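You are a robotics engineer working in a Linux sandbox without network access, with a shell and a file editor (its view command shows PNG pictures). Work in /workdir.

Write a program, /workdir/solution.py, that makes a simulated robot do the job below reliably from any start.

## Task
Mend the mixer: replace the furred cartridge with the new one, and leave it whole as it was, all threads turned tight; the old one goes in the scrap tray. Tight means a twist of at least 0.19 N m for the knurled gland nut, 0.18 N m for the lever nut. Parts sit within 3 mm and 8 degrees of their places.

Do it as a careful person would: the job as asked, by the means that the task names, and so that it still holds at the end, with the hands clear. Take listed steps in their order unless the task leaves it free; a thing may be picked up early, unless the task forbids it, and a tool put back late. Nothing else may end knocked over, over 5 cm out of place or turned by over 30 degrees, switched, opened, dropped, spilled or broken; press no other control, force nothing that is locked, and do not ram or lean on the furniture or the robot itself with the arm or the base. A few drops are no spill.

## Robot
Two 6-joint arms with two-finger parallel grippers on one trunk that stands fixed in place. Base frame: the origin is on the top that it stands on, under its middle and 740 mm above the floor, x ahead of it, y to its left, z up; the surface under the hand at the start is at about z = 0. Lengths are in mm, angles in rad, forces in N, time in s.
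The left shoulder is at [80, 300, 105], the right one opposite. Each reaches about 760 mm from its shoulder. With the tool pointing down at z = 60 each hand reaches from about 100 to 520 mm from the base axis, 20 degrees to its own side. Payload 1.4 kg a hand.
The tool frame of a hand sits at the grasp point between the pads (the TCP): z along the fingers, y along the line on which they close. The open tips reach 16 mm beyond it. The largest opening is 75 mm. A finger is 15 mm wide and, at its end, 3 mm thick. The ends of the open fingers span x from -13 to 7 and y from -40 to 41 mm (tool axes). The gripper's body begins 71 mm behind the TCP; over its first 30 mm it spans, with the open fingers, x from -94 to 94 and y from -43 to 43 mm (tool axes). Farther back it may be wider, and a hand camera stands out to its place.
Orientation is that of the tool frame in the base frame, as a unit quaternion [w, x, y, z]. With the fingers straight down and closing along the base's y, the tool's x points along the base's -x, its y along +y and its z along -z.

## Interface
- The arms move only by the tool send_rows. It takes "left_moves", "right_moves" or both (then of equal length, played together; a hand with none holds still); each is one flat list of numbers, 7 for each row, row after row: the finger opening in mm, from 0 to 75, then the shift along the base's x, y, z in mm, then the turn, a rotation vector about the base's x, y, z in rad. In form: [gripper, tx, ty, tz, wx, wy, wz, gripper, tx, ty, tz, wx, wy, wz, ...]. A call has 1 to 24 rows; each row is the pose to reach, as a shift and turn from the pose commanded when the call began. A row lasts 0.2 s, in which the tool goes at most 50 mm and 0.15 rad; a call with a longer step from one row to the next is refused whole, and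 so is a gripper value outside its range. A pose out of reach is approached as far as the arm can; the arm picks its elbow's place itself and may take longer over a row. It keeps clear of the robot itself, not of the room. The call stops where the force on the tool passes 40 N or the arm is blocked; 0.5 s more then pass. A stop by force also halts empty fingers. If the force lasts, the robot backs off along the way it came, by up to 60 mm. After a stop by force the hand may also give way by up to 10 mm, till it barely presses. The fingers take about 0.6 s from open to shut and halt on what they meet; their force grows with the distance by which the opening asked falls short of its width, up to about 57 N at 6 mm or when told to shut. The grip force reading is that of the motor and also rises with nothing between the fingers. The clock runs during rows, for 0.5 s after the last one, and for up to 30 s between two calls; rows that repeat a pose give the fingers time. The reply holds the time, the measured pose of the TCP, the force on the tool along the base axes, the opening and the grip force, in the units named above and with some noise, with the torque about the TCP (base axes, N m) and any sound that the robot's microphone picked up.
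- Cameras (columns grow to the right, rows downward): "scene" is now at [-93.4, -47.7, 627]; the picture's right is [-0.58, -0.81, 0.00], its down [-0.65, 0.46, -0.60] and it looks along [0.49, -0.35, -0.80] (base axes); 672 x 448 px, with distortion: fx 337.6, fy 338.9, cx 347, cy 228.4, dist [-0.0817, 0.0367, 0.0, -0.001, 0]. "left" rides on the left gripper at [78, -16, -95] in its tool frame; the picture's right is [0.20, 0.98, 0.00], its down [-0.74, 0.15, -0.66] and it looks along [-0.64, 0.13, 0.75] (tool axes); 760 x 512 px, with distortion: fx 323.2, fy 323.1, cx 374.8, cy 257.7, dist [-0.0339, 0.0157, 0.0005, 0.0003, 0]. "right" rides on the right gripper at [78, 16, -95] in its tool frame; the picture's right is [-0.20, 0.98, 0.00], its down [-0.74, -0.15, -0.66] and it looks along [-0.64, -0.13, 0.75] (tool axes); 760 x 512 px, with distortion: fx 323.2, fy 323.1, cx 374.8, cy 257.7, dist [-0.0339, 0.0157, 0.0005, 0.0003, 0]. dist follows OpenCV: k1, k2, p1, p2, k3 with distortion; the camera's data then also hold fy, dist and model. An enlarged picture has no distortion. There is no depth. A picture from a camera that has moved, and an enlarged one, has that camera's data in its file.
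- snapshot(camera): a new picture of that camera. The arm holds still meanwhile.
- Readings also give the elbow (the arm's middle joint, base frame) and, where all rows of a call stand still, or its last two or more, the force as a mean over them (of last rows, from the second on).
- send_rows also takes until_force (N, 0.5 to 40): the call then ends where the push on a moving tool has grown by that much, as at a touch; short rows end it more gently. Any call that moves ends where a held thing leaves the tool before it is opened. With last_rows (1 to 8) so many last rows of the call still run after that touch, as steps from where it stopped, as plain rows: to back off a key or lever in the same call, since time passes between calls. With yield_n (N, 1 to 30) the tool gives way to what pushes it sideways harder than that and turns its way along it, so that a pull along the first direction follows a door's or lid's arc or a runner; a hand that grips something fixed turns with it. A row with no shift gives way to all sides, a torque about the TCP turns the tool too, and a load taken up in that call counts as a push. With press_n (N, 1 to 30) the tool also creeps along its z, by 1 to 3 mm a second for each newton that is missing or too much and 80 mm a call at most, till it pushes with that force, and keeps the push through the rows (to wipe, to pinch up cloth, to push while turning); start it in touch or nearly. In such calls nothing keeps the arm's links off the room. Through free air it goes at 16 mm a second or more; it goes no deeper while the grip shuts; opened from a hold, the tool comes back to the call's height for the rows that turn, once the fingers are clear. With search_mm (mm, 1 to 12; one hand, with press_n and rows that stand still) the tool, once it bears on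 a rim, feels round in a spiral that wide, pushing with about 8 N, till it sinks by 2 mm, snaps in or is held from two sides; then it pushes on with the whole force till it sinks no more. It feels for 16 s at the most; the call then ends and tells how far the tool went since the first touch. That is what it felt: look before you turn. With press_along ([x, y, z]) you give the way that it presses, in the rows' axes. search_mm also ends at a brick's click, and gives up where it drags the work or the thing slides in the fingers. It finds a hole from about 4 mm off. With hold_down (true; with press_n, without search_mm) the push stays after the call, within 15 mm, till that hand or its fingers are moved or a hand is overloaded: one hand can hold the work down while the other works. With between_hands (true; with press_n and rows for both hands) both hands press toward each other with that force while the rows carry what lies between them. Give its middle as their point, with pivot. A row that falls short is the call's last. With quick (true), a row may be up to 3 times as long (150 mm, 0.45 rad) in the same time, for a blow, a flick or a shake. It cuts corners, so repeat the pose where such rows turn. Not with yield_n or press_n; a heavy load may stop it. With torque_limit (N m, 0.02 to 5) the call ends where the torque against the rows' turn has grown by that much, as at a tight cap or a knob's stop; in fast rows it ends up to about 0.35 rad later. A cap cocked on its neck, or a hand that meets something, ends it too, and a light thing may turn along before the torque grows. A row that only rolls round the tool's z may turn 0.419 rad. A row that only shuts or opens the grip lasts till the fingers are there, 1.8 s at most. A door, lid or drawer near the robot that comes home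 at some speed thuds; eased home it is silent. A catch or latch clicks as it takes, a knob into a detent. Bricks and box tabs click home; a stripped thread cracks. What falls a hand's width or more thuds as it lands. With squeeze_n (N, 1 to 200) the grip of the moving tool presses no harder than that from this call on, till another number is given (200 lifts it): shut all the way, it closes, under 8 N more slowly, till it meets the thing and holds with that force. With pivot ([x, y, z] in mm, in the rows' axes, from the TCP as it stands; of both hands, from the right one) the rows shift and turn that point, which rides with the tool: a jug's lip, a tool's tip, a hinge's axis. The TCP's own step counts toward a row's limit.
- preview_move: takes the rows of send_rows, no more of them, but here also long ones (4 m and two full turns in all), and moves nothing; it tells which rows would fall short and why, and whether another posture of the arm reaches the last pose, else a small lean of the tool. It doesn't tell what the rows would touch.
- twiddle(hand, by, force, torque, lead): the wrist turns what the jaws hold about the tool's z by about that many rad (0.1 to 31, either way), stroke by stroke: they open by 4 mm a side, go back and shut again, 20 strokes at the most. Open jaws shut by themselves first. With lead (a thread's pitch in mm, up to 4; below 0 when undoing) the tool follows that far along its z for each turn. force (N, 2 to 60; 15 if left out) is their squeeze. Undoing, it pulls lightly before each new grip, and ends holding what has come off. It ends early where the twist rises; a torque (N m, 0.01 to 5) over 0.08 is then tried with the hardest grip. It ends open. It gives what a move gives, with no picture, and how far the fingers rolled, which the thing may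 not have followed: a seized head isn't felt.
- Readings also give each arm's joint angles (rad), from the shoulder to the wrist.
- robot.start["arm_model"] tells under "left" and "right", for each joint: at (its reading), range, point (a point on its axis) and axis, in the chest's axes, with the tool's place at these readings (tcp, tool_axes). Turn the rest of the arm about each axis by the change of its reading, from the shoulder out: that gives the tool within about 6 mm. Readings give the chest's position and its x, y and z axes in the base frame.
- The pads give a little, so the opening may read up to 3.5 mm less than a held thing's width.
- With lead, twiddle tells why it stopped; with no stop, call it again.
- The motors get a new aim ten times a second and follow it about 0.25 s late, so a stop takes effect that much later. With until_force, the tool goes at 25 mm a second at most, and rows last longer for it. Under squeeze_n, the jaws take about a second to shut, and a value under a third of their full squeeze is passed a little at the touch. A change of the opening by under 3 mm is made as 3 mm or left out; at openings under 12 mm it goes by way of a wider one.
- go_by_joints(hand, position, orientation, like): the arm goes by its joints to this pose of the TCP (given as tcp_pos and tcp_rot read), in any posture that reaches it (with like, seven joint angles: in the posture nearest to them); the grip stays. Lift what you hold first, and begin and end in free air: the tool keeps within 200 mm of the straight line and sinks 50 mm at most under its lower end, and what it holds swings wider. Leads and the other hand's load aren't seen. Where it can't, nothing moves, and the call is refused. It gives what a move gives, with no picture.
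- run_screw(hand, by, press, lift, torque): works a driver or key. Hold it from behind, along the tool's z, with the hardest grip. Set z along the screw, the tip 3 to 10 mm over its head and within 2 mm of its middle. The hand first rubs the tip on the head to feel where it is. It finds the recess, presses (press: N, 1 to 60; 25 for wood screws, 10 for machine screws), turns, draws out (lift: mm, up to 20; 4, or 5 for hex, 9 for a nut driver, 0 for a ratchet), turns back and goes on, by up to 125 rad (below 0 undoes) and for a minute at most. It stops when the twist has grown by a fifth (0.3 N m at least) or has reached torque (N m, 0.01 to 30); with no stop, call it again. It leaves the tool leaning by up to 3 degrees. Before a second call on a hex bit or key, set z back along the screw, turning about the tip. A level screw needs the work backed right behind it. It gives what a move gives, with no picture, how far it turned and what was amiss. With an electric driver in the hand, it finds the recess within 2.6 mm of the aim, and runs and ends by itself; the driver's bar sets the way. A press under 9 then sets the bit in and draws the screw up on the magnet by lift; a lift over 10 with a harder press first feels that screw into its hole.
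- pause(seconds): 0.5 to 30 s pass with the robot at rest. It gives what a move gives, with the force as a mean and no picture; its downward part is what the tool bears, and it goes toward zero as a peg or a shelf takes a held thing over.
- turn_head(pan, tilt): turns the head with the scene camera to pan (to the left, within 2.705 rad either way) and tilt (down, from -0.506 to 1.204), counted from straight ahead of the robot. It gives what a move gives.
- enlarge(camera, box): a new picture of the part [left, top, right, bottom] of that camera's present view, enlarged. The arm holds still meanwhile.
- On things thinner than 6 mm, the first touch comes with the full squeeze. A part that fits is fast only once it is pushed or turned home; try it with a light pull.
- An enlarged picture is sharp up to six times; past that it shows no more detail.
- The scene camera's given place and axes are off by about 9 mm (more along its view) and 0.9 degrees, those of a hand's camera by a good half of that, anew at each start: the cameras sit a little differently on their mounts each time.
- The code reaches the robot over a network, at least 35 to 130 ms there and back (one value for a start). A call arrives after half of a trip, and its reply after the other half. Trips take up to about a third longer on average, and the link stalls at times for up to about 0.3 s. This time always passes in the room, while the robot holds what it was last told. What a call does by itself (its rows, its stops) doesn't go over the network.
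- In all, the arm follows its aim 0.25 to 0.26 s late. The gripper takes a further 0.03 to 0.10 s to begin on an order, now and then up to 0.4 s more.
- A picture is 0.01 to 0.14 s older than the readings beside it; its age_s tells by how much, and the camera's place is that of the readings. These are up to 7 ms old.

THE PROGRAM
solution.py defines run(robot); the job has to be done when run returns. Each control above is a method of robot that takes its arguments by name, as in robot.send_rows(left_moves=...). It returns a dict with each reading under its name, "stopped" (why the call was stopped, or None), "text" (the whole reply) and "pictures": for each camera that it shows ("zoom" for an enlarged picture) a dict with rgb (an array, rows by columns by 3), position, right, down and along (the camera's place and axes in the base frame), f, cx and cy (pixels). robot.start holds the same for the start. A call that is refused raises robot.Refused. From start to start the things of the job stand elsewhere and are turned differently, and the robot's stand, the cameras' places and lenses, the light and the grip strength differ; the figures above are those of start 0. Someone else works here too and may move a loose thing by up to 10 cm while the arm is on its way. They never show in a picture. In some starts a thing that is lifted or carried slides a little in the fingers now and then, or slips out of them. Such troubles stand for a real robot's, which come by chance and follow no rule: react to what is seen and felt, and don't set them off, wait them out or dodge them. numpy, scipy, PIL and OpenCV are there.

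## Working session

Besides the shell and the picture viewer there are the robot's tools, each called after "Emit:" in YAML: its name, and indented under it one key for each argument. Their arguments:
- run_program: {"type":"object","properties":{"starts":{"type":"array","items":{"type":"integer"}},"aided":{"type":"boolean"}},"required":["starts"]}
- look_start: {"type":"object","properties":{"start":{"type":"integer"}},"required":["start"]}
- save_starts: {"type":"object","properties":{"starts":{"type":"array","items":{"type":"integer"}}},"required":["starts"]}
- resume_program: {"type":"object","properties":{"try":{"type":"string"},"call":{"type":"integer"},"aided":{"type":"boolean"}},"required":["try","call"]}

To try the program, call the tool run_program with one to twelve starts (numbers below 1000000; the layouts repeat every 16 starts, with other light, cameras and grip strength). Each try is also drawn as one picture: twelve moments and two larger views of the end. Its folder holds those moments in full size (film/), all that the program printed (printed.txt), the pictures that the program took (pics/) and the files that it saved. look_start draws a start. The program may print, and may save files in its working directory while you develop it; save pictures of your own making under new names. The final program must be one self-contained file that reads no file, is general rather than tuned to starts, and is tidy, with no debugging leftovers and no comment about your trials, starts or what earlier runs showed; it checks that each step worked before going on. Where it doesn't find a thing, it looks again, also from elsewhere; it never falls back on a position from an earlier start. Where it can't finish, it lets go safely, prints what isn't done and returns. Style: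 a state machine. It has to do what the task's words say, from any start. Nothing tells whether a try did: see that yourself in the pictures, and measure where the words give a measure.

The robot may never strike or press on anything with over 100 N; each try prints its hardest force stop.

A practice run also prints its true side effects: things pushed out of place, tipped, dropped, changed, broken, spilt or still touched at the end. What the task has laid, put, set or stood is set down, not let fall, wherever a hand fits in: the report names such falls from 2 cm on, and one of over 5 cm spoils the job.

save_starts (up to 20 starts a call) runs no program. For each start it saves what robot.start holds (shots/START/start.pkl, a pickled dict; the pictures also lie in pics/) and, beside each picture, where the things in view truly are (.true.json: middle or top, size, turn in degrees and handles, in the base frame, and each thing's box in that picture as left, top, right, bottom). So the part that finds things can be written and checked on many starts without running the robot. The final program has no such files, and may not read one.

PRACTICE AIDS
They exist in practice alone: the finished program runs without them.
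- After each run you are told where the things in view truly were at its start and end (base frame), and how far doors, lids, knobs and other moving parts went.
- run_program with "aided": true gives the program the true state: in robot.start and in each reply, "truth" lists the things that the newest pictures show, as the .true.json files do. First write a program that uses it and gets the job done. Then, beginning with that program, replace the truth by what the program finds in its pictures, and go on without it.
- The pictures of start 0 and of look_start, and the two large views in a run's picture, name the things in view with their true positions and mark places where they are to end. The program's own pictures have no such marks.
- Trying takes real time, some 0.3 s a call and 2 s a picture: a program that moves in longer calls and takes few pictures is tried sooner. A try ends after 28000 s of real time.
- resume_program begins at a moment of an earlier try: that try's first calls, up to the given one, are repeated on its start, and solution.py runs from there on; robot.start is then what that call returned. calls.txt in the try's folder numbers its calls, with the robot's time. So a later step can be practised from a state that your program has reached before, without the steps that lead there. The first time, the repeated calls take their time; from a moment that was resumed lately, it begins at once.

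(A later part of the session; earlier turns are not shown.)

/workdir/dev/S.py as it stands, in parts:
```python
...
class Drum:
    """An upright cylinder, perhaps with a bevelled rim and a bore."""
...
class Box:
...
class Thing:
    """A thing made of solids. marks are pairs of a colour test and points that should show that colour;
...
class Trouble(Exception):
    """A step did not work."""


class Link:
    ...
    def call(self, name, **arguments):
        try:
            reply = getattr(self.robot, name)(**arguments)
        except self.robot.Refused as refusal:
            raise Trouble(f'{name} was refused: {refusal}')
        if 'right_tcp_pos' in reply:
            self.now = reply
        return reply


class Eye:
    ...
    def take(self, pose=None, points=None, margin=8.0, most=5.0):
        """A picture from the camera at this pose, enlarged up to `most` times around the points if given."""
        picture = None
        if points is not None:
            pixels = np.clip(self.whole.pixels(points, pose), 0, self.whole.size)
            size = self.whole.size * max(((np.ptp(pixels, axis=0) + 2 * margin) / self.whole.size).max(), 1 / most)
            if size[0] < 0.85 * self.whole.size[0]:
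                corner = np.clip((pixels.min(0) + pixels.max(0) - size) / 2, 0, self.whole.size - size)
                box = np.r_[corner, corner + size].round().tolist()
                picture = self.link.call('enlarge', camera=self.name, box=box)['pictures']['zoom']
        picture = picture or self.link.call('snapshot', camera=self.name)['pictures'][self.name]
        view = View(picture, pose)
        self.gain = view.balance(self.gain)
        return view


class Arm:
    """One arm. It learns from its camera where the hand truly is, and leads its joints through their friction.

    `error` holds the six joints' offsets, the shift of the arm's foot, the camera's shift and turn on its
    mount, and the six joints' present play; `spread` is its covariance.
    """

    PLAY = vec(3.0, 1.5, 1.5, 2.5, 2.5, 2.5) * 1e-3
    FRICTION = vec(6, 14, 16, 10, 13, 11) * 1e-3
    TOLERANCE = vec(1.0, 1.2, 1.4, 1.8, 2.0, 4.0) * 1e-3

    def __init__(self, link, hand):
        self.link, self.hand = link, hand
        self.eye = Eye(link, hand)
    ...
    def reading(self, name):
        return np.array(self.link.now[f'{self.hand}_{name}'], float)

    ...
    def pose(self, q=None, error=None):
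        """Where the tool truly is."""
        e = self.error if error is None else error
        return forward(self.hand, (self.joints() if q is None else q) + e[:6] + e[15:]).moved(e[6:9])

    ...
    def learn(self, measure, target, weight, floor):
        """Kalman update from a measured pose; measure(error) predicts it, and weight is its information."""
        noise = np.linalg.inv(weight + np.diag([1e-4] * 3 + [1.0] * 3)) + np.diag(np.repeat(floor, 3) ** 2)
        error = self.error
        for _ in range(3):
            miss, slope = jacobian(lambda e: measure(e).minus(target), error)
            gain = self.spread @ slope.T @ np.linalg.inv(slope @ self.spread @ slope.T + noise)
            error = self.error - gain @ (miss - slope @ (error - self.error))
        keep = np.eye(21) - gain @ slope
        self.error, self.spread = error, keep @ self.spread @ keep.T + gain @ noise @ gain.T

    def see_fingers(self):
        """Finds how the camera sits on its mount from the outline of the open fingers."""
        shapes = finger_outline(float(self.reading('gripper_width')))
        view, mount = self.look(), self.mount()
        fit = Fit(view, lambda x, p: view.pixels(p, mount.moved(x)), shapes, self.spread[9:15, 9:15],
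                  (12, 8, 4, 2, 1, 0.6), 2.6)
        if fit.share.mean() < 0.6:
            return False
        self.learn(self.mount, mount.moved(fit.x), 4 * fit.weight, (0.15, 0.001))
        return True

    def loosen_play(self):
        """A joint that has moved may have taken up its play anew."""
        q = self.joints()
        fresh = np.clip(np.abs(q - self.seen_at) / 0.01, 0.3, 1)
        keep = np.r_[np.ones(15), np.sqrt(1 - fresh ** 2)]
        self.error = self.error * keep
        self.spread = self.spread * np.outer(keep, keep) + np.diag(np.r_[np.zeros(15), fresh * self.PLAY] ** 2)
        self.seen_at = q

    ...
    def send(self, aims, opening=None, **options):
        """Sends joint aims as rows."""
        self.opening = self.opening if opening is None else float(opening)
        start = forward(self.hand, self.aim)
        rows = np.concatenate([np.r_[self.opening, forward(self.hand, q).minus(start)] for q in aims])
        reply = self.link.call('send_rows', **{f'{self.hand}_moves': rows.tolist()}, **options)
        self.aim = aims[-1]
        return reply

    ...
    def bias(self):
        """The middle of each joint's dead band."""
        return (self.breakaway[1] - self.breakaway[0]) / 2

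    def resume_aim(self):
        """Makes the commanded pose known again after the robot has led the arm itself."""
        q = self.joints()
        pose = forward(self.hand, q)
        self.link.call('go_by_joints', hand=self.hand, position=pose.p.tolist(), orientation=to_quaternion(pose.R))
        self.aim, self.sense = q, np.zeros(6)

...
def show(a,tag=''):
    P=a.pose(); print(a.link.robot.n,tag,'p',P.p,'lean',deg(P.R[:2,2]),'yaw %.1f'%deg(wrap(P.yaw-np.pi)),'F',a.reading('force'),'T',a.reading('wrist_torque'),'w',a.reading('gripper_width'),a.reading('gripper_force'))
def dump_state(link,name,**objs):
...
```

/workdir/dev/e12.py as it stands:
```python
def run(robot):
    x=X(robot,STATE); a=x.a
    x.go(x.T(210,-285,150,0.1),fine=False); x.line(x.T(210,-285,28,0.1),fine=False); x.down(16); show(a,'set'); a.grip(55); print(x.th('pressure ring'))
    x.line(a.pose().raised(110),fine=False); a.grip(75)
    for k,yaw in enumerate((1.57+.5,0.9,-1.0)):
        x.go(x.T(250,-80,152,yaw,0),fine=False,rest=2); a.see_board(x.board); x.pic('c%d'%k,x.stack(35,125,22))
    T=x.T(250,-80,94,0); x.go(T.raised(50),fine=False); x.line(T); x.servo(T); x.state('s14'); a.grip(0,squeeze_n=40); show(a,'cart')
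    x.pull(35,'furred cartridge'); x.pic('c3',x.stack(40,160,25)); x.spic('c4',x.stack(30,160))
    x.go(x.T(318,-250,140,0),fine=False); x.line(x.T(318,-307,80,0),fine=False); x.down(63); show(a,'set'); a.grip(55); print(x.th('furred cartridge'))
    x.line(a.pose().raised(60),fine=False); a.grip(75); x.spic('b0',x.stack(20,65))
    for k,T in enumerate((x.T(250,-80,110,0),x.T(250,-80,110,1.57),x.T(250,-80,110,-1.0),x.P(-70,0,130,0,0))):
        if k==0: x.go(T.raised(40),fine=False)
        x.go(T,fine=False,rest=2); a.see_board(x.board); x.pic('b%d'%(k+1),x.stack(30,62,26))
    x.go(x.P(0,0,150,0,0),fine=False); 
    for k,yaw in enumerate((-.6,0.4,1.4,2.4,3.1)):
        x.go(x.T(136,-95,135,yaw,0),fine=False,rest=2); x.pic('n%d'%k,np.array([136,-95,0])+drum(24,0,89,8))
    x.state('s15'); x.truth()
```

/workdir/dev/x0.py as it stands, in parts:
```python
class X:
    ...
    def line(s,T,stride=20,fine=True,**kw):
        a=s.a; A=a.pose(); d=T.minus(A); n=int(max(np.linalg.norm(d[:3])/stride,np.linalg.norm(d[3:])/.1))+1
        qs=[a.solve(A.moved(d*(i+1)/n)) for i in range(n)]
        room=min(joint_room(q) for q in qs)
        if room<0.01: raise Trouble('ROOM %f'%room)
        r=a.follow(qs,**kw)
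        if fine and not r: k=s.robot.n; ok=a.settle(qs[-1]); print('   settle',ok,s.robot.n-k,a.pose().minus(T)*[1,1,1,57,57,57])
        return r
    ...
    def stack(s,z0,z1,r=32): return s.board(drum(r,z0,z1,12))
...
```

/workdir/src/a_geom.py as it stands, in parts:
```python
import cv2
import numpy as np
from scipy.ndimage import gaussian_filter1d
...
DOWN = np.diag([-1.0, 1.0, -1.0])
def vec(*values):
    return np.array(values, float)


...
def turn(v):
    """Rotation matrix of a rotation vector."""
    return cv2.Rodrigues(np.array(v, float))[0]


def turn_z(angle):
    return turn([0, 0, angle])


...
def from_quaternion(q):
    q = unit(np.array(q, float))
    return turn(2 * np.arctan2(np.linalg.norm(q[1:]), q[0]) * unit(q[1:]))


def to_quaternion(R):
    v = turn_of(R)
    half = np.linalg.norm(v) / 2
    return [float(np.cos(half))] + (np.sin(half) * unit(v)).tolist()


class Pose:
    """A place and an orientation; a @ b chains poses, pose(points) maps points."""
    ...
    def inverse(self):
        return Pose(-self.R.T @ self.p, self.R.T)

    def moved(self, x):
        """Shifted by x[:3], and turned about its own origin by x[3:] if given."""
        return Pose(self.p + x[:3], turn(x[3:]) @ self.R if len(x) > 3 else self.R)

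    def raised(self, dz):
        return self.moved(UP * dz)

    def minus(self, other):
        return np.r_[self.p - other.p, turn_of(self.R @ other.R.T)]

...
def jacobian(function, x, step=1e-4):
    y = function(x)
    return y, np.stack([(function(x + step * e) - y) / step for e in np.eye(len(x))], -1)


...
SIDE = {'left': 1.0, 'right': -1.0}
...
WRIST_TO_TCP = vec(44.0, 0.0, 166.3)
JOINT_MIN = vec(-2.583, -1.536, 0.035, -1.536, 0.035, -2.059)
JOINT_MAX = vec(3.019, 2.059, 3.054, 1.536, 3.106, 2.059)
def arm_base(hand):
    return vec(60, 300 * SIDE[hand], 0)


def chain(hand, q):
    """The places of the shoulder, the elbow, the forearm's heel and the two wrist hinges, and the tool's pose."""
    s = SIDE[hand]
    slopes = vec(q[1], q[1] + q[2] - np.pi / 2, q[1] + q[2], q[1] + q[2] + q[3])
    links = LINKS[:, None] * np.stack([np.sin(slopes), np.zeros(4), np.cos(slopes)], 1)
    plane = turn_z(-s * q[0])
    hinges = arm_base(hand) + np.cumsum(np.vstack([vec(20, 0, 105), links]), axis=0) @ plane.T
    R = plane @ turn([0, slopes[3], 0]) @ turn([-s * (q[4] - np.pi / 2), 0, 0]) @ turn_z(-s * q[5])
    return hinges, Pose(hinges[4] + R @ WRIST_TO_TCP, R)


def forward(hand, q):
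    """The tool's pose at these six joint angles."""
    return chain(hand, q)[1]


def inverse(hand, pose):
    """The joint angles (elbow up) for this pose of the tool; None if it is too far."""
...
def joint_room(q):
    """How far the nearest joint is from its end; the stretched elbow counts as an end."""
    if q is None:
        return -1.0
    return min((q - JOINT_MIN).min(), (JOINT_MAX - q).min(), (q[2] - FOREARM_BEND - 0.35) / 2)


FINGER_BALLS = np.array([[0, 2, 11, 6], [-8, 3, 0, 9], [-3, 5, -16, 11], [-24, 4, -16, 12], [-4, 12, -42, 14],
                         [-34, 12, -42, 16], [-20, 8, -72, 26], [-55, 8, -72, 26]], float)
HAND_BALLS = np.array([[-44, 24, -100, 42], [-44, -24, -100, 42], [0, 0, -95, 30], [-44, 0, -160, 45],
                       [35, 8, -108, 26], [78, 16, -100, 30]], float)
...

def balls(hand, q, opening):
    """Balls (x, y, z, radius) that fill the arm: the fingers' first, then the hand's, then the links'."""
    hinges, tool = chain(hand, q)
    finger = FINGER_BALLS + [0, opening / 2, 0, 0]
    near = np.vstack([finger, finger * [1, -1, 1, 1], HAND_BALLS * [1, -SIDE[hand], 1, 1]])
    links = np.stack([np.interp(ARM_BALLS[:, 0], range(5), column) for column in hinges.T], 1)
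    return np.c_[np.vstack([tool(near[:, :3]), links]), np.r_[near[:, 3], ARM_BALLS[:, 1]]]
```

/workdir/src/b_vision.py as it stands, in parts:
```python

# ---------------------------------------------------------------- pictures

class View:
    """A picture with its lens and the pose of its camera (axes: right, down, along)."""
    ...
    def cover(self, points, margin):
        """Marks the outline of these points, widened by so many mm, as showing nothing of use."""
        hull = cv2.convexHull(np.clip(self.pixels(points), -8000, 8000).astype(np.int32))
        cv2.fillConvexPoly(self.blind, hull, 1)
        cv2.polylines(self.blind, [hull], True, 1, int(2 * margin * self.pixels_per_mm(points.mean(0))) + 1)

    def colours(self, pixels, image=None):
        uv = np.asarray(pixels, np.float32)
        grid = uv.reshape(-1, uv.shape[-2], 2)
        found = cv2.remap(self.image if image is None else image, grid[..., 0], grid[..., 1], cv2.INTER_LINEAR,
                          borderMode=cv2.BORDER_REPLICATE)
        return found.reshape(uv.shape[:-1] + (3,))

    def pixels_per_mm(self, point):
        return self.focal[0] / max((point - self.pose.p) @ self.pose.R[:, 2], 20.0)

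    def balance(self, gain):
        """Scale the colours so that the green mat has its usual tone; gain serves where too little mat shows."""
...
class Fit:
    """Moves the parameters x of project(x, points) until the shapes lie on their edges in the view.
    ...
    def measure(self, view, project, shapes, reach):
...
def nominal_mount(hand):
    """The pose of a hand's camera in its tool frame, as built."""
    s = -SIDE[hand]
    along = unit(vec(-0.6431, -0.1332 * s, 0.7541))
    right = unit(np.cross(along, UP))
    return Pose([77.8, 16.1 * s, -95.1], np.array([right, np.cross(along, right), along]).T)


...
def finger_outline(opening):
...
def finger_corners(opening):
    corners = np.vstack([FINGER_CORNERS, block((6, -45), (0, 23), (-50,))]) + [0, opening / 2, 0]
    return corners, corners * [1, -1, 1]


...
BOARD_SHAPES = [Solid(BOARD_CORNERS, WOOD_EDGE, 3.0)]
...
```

```bash
cd /workdir; cp src/d_arm.py dev/old_c_arm.py; cat > src/d_arm.py <<'EOF'


# ---------------------------------------------------------------- the arms

class Trouble(Exception):
    """A step did not work."""


class Link:
    """The robot, with its refusals turned into Trouble."""

    def __init__(self, robot):
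        self.robot, self.start = robot, robot.start

    def call(self, name, **arguments):
        try:
            return getattr(self.robot, name)(**arguments)
        except self.robot.Refused as refusal:
            raise Trouble(f'{name} was refused: {refusal}')


class Eye:
    """One camera: takes pictures, whole or enlarged, and balances their colours."""

    def __init__(self, link, name):
        self.link, self.name = link, name
        self.first = View(link.start['pictures'][name])
        self.gain = self.first.balance(np.ones(3, np.float32))

    def take(self, pose=None, points=None, margin=12.0, most=4.0):
        """A picture from the camera at this pose, enlarged up to `most` times around the points if given."""
        picture, whole = None, self.first.size
        if points is not None:
            pixels = np.clip(self.first.pixels(points, pose), 0, whole)
            size = whole * max(((np.ptp(pixels, axis=0) + 2 * margin) / whole).max(), 1 / most)
            if size[0] < 0.8 * whole[0]:
                corner = np.clip((pixels.min(0) + pixels.max(0) - size) / 2, 0, whole - size)
                box = np.r_[corner, corner + size].round().tolist()
                picture = self.link.call('enlarge', camera=self.name, box=box)['pictures']['zoom']
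        view = View(picture or self.link.call('snapshot', camera=self.name)['pictures'][self.name])
        self.gain = view.balance(self.gain)
        return view


class Arm:
    """One arm. It learns from its camera where the hand truly is, and leads its joints through their friction.

    `error` holds the six joints' offsets, the shift of the arm's foot, the camera's shift and turn on its
    mount, and the six joints' present play; `spread` is its covariance. `aim` is what the motors were last told.
    """

    PLAY = vec(3.0, 1.5, 1.5, 2.5, 2.5, 2.5) * 1e-3
    FRICTION = vec(6, 14, 16, 10, 13, 11) * 1e-3
    TOLERANCE = vec(1.0, 1.2, 1.4, 1.8, 2.0, 4.0) * 1e-3
    STIFFNESS = vec(80, 80, 80, 5, 5, 5)
    LAG_ROWS = vec(0, 0, 0, 1.1, 1.1, 1.1)

    def __init__(self, link, hand):
        self.link, self.hand = link, hand
        self.eye = Eye(link, hand)
        self.read(link.start)
        self.told_mount = forward(hand, self.q).inverse() @ self.eye.first.pose
        self.error = np.zeros(21)
        self.spread = np.diag(np.r_[[0.03] * 6, 12, 12, 1.5, [6] * 3, [0.006] * 3, self.PLAY] ** 2)
        self.breakaway = np.array([self.FRICTION, self.FRICTION]) * 1.2
        self.aim, self.seen_at, self.sense = self.q, self.q, np.zeros(6)
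        self.opening, self.burden = 75.0, 0.0

    # Where the hand is.

    def read(self, reply):
        got = {name: np.array(reply[f'{self.hand}_{name}'], float)
               for name in ('joint angles', 'tcp_pos', 'tcp_rot', 'force', 'wrist_torque', 'gripper_width')}
        self.q = got['joint angles'][[0, 1, 3, 4, 5, 6]]
        self.refine(Pose(got['tcp_pos'], from_quaternion(got['tcp_rot'])), 0.5, 0.01)
        self.force, self.torque, self.width = got['force'], got['wrist_torque'], float(got['gripper_width'])

    def refine(self, tool, share, most):
        solved = inverse(self.hand, tool)
        if solved is not None and np.abs(solved - self.q).max() < most:
            self.q = self.q + share * (solved - self.q)

    def pose(self, q=None, error=None):
        """Where the tool truly is."""
        e = self.error if error is None else error
        return forward(self.hand, (self.q if q is None else q) + e[:6] + e[15:]).moved(e[6:9])

    def pinch(self):
        return self.pose()(PINCH)

    def mount(self, error=None):
        return nominal_mount(self.hand).moved((self.error if error is None else error)[9:15])

    def camera(self, error=None):
        return self.pose(None, error) @ self.mount(error)

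    def balls(self, q=None, opening=None):
        found = balls(self.hand, (self.q if q is None else q) + self.error[:6], self.width if opening is None else opening)
        return found + np.r_[self.error[6:9], 0]

    def solve(self, pose):
        q = inverse(self.hand, pose.moved(-self.error[6:9]))
        return None if q is None else q - self.error[:6] - self.error[15:]

    def reach(self, pose):
        q = self.solve(pose)
        if joint_room(q) < 0.01:
            raise Trouble('a pose is out of reach')
        return q

    def azimuth(self, point):
        way = point - arm_base(self.hand)
        return np.arctan2(way[1], way[0])

    # What its camera teaches.

    def look(self, points=None, **how):
        """A picture with the camera's true pose, and with the fingers blanked out."""
        view = self.eye.take(self.camera(), points, **how)
        self.refine(view.pose @ self.told_mount.inverse(), 1.0, 0.1)
        view.pose = self.camera()
        for corners in finger_corners(self.width):
            view.cover(self.pose()(corners), 0.8)
        return view

    def learn(self, measure, target, weight, floor):
        """Kalman update from a measured pose; measure(error) predicts it, and weight is its information."""
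        noise = np.linalg.inv(weight + np.diag([1e-4] * 3 + [1.0] * 3)) + np.diag(np.repeat(floor, 3) ** 2)
        error = self.error
        for _ in range(3):
            miss, slope = jacobian(lambda e: measure(e).minus(target), error)
            gain = self.spread @ slope.T @ np.linalg.inv(slope @ self.spread @ slope.T + noise)
            error = self.error - gain @ (miss - slope @ (error - self.error))
        keep = np.eye(21) - gain @ slope
        self.error, self.spread = error, keep @ self.spread @ keep.T + gain @ noise @ gain.T

    def see_fingers(self):
        """Finds how the camera sits on its mount from the outline of the open fingers."""
        view, mount = self.eye.take(), self.mount()
        fit = Fit(view, lambda x, p: view.pixels(p, mount.moved(x)), finger_outline(self.width), self.spread[9:15, 9:15],
                  (12, 8, 4, 2, 1, 0.6), 2.6)
        if fit.share.mean() < 0.6:
            return False
        self.learn(self.mount, mount.moved(fit.x), 4 * fit.weight, (0.15, 0.001))
        return True

    def loosen_play(self):
        """A joint that has moved may have taken up its play anew."""
        fresh = np.clip(np.abs(self.q - self.seen_at) / 0.01, 0.3, 1)
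        keep = np.r_[np.ones(15), np.sqrt(1 - fresh ** 2)]
        self.error = self.error * keep
        self.spread = self.spread * np.outer(keep, keep) + np.diag(np.r_[np.zeros(15), fresh * self.PLAY] ** 2)
        self.seen_at = self.q

    def see_board(self, view, board, seems=None):
        """Corrects the hand's place, and the view's, from the board in it. It may be known where the board seems to be."""
        self.loosen_play()
        camera = self.camera()
        slope = jacobian(lambda e: self.camera(e).minus(camera), self.error)[1]
        spread = slope @ self.spread @ slope.T + np.diag([0.3] * 3 + [0.001] * 3) ** 2
        scale, x = view.pixels_per_mm(board.p), None

        def project(x, points):
            return view.pixels(board(points), camera.moved(x))

        if seems:
            x = (board @ seems.inverse() @ camera).minus(camera)
            x = Fit(view, project, BOARD_SHAPES[:1] + BOARD_SHAPES[5:], spread, (20, 12, 8, 5), scale, x).x
        fit = Fit(view, project, BOARD_SHAPES, spread, (4, 2.5, 1.5, 1), scale, x)
        if fit.count.sum() < 40:
            return False
        alone = np.linalg.solve(fit.weight + 1e-3 * np.linalg.inv(spread), np.linalg.solve(fit.spread, fit.x))
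        self.learn(self.camera, camera.moved(alone), fit.weight, (0.05, 0.0003))
        view.pose = self.camera()
        return True

    # How it moves.

    def flex(self, q, push=0.0, twist=0.0):
        """How far the aim must lie beyond q to bear the burden, to push upward (N) and to twist about the vertical (N m)."""
        if not (push or twist or self.burden):
            return self.bias()
        here = self.pose(q) @ Pose(PINCH)
        slope = jacobian(lambda x: (self.pose(x) @ Pose(PINCH)).minus(here), q, 1e-6)[1]
        return self.bias() + (slope[2] * (push + self.burden) / 1000 + slope[5] * twist) / self.STIFFNESS

    def bias(self):
        """The middle of each joint's dead band."""
        return (self.breakaway[1] - self.breakaway[0]) / 2

    def send(self, aims, quick=False, **options):
        """Sends joint aims as rows, with more between them where a step would be too long."""
        rows, last = [], self.aim
        for aim in np.clip(aims, JOINT_MIN + 0.006, JOINT_MAX - 0.006):
            gap = forward(self.hand, aim).minus(forward(self.hand, last))
            count = int(max(np.linalg.norm(gap[:3]) / 46, np.linalg.norm(gap[3:]) / 0.14) / (3 if quick else 1)) + 1
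            rows += [last + (aim - last) * (i + 1) / count for i in range(count)]
            last = aim
        for i in range(0, len(rows), 24):
            start, some = forward(self.hand, self.aim), rows[i:i + 24]
            moves = np.concatenate([np.r_[self.opening, forward(self.hand, q).minus(start)] for q in some]).tolist()
            reply = self.link.call('send_rows', **{f'{self.hand}_moves': moves}, **options, **({'quick': True} if quick else {}))
            self.read(reply)
            self.aim = some[-1]
            if reply['stopped']:
                self.aim, self.sense = self.q, np.zeros(6)
                raise Trouble(reply['stopped'])
            if 'out of reach' in reply['text']:
                self.resume_aim()
                raise Trouble('the arm fell short of a pose')

    def resume_aim(self):
        """Makes the commanded pose known again after the robot has chosen it itself."""
        q, pose = self.q, forward(self.hand, self.q)
        self.aim, self.sense = q, np.zeros(6)
        self.read(self.link.call('go_by_joints', hand=self.hand, position=pose.p.tolist(), orientation=to_quaternion(pose.R)))

    def follow(self, path, stride=30.0, swing=0.1, push=0.0, twist=0.0):
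        """Leads the joints along a path in eased stretches, each aimed ahead by its friction and its lag.

        A row goes at most `stride` mm and `swing` rad."""
        path = np.array([self.q, *path])
        poses = [forward(self.hand, q) for q in path]
        gaps = np.array([b.minus(a) for a, b in zip(poses, poses[1:])])
        costs = np.max([np.linalg.norm(gaps[:, :3], axis=1) / stride, np.linalg.norm(gaps[:, 3:], axis=1) / swing,
                        np.abs(np.diff(path, axis=0)).max(1) / swing], axis=0)
        marks = np.r_[0, np.cumsum(costs + 1e-9)]
        stretches = int(marks[-1] / 19) + 1
        count = int(marks[-1] / stretches + 2.5)
        ease = np.minimum(np.minimum(np.arange(count) + 1, count - np.arange(count)), 3)
        for stretch in range(stretches):
            along = (stretch + np.r_[0, np.cumsum(ease) / ease.sum(), 1]) * marks[-1] / stretches
            qs, aims = np.stack([np.interp(along, marks, column) for column in path.T], 1), []
            for before, q, after in zip(qs, qs[1:], [*qs[2:], qs[-1]]):
                self.sense = np.where(np.abs(q - before) > 2e-4, np.sign(q - before), self.sense)
                aims.append(q + self.flex(q, push, twist) + self.sense * self.FRICTION + self.LAG_ROWS * (after - before) / 2)
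            self.send(aims, quick=swing > 0.12)

    def slide(self, goal, stride=12.0, start=None, **how):
        """Moves the tool along a straight line."""
        start = start or self.pose()
        way = goal.minus(start)
        count = int(max(np.linalg.norm(way[:3]) / 10, np.linalg.norm(way[3:]) / 0.1)) + 1
        self.follow([self.reach(start.moved(way * (i + 1) / count)) for i in range(count)], stride, **how)

    def settle(self, goal, within=0.5, lean=0.008, rounds=6):
        """Pulses the joints toward a pose until the pinch is within so many mm of its place."""
        target = self.reach(goal)
        for _ in range(rounds):
            if np.linalg.norm(self.pinch() - goal(PINCH)) < within and np.linalg.norm(self.pose().minus(goal)[3:]) < lean:
                return True
            miss, flex = target - self.q, self.flex(target)
            off = np.abs(miss) > self.TOLERANCE * min(within / 0.5, 2)
            off[np.argmax(np.abs(miss) / self.TOLERANCE)] = True
            side, joint = (miss > 0).astype(int), np.arange(6)
            pulse = self.q + flex + np.where(off, np.sign(miss) * self.breakaway[side, joint] + miss * 1.1 - self.bias(), 0)
            self.send([pulse, pulse, target + flex])
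            self.sense = np.zeros(6)
            short = (target - self.q) * np.sign(miss)
            self.breakaway[side, joint] += np.where(off, np.clip(0.6 * short, -0.004, 0.004), 0)
            self.breakaway = np.clip(self.breakaway, -0.5 * self.FRICTION, 3 * self.FRICTION)
        return False

    def bear(self, push=0.0, twist=0.0, rows=2):
        """Stays where it is and pushes upward and twists so hard; with neither it comes to rest without strain."""
        self.sense = np.zeros(6)
        self.send([self.q + self.flex(self.q, push, twist)] * rows)

    def grip(self, opening, squeeze=None):
        self.opening = float(min(opening, 75))
        self.send([self.aim], **({'squeeze_n': squeeze} if squeeze else {}))
        return self.width
EOF
python3 - <<'EOF'
s=open('/workdir/src/a_geom.py').read()
s=s.replace("JOINT_MIN =","PINCH = vec(0, 0, 13)\nJOINT_MIN =",1)
s=s.replace("def chain(hand, q):",'''def hand_at(point, yaw, pitch):
    """The tool's pose with the pinch between its fingertips at this point, facing yaw; a pitch below 0 leans it back."""
    R = turn_z(yaw) @ turn([0, pitch, 0]) @ DOWN
    return Pose(point - R @ PINCH, R)


def heading(tool):
    """The yaw that the tool faces."""
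    return np.arctan2(-tool.R[0, 1], tool.R[1, 1])


def chain(hand, q):''')
s=s.replace("import cv2\n","import heapq\n\nimport cv2\n")
s=s.replace('''    def minus(self, other):''','''    def swung(self, v, about):
        """Turned by a rotation vector about a point."""
        return Pose(about + turn(v) @ (self.p - about), turn(v) @ self.R)

    def minus(self, other):''')
open('/workdir/src/a_geom.py','w').write(s)
EOF
cat > src/e_room.py <<'EOF'


# ---------------------------------------------------------------- keeping clear

class Balls:
    def __init__(self, rows):
        self.rows, self.corners = rows, rows[:, :3]

    def distance(self, p):
        return (np.linalg.norm(p[..., None, :] - self.corners, axis=-1) - self.rows[:, 3]).min(-1)


def fixture(name, solid, at=(0, 0, 0)):
    thing = Thing(name, [solid])
    thing.pose = Pose(at)
    return thing


class Room:
    """What stands on the table, and ways for an arm between it."""

    MARGIN = 18.0

    def __init__(self):
        self.things = [fixture('table', Box((-2000, 2000), (-2000, 2000), (-100, -12))), fixture('post', Drum(50, 0, 700))]
        for hand in SIDE:
            self.things += [fixture('foot', Drum(60, 0, 130), arm_base(hand)),
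                            fixture('plate', Box((-40, 40), (-104, 104), (-50, 0)), arm_base(hand))]

    def standing(self, but=()):
        return [thing for thing in self.things if thing.pose and thing not in but]

    def gaps(self, arm, qs, opening, load=None, but=()):
        """The room between each thing and each ball of the arm and its load, at each of these joint angles."""
        rows = np.array([arm.balls(q, opening) for q in qs])
        if load:
            part, grip = load
            own = np.array([np.r_[s.corners.mean(0), np.linalg.norm(np.ptp(s.corners, axis=0)[1:]) / 2] for s in part.solids])
            own[:, 3] = np.maximum(own[:, 3], [np.ptp(s.corners[:, 0]) / 2 for s in part.solids])
            rows = np.concatenate([rows, [np.c_[(arm.pose(q) @ grip)(own[:, :3]), own[:, 3]] for q in qs]], axis=1)
        rows = np.delete(rows, SHOULDER_BALLS, axis=1)
        return np.array([thing.distance(rows[..., :3]) - rows[..., 3] for thing in self.standing(but)])

    def clearance(self, arm, tools, opening, but=(), room=0.05):
        """The least gap at these poses of the tool; far below 0 if one is out of reach."""
        qs = [arm.solve(tool) for tool in tools]
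        if min(joint_room(q) for q in qs) < room:
            return -1000.0
        gaps = self.gaps(arm, qs, opening, None, but)
        gaps[0] += self.MARGIN
        return gaps.min()

    @staticmethod
    def lifts(arm, q):
        """Poses above this one, leaning back as far as the arm needs to get there."""
        tool = arm.pose(q)
        across = turn_z(arm.azimuth(tool.p))[:, 1]
        for rise in (30, 70, 120, 180):
            leaning = (arm.solve(tool.swung(-lean * across, tool(PINCH)).raised(rise)) for lean in np.arange(0, 0.7, 0.1))
            yield from [lifted for lifted in leaning if joint_room(lifted) > 0.03][:1]

    def route(self, arm, goal, opening, load=None):
        """The shortest way of straight stretches to these joint angles that keeps its distance."""
        nodes = [arm.q, goal, *self.lifts(arm, arm.q), *self.lifts(arm, goal)]
        for share in np.linspace(-0.25, 1.25, 7):
            between = arm.q + share * (goal - arm.q)
            yaw = -SIDE[arm.hand] * between[0]
            for out, height, pitch in ((235, 190, -0.25), (330, 200, -0.3), (250, 260, -0.5)):
                nodes.append(arm.solve(hand_at(arm_base(arm.hand) + turn_z(yaw) @ vec(out, 0, height), yaw, pitch)))
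        nodes = [q for q in nodes[:2]] + [q for q in nodes[2:] if joint_room(q) > 0.03]
        spots = np.array([np.r_[forward(arm.hand, q).p, 80 * q] for q in nodes])
        lengths = np.linalg.norm(spots[:, None] - spots, axis=2)
        ends = self.gaps(arm, nodes[:2], opening, load).min(1, keepdims=True)
        for slack in (1.5, 6.0, 14.0):
            least, reached, queue = np.minimum(ends, self.MARGIN) - slack, set(), [(0.0, 0.0, [0])]
            while queue:
                _, cost, way = heapq.heappop(queue)
                if way[-1] in reached:
                    continue
                if len(way) > 1:
                    stretch = np.linspace(nodes[way[-2]], nodes[way[-1]], int(lengths[way[-2], way[-1]] / 14) + 3)
                    if (self.gaps(arm, stretch, opening, load) < least).any():
                        continue
                if way[-1] == 1:
                    return [nodes[i] for i in way[1:]]
                reached.add(way[-1])
                for i in set(range(len(nodes))) - reached:
                    total = cost + lengths[way[-1], i] + 20
                    heapq.heappush(queue, (total + lengths[i, 1], total, way + [i]))
        raise Trouble('there is no free way for the arm')
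EOF
python3 - <<'EOF'
s=open('/workdir/src/a_geom.py').read()
s=s.replace("\n\ndef balls(","SHOULDER_BALLS = 2 * len(FINGER_BALLS) + len(HAND_BALLS) + np.arange(2)\n\n\ndef balls(").replace("float)\n\nSHOULDER","float)\nSHOULDER").replace("])\n\nSHOULDER","])\nSHOULDER")
open('/workdir/src/a_geom.py','w').write(s)
EOF
tail -22 src/a_geom.py
```

```text
    """How far the nearest joint is from its end; the stretched elbow counts as an end."""
    if q is None:
        return -1.0
    return min((q - JOINT_MIN).min(), (JOINT_MAX - q).min(), (q[2] - FOREARM_BEND - 0.35) / 2)


FINGER_BALLS = np.array([[0, 2, 11, 6], [-8, 3, 0, 9], [-3, 5, -16, 11], [-24, 4, -16, 12], [-4, 12, -42, 14],
                         [-34, 12, -42, 16], [-20, 8, -72, 26], [-55, 8, -72, 26]], float)
HAND_BALLS = np.array([[-44, 24, -100, 42], [-44, -24, -100, 42], [0, 0, -95, 30], [-44, 0, -160, 45],
                       [35, 8, -108, 26], [78, 16, -100, 30]], float)
ARM_BALLS = np.array([[0, 50], [0.2, 42], [0.4, 40], [0.6, 40], [0.8, 45], [1, 55], [2, 52], [2.2, 50], [2.4, 42], [2.6, 40], [2.8, 42],
                      [3, 46], [3.5, 50], [4, 50]])
SHOULDER_BALLS = 2 * len(FINGER_BALLS) + len(HAND_BALLS) + np.arange(2)


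def balls(hand, q, opening):
    """Balls (x, y, z, radius) that fill the arm: the fingers' first, then the hand's, then the links'."""
    hinges, tool = chain(hand, q)
    finger = FINGER_BALLS + [0, opening / 2, 0, 0]
    near = np.vstack([finger, finger * [1, -1, 1, 1], HAND_BALLS * [1, -SIDE[hand], 1, 1]])
    links = np.stack([np.interp(ARM_BALLS[:, 0], range(5), column) for column in hinges.T], 1)
    return np.c_[np.vstack([tool(near[:, :3]), links]), np.r_[near[:, 3], ARM_BALLS[:, 1]]]
```

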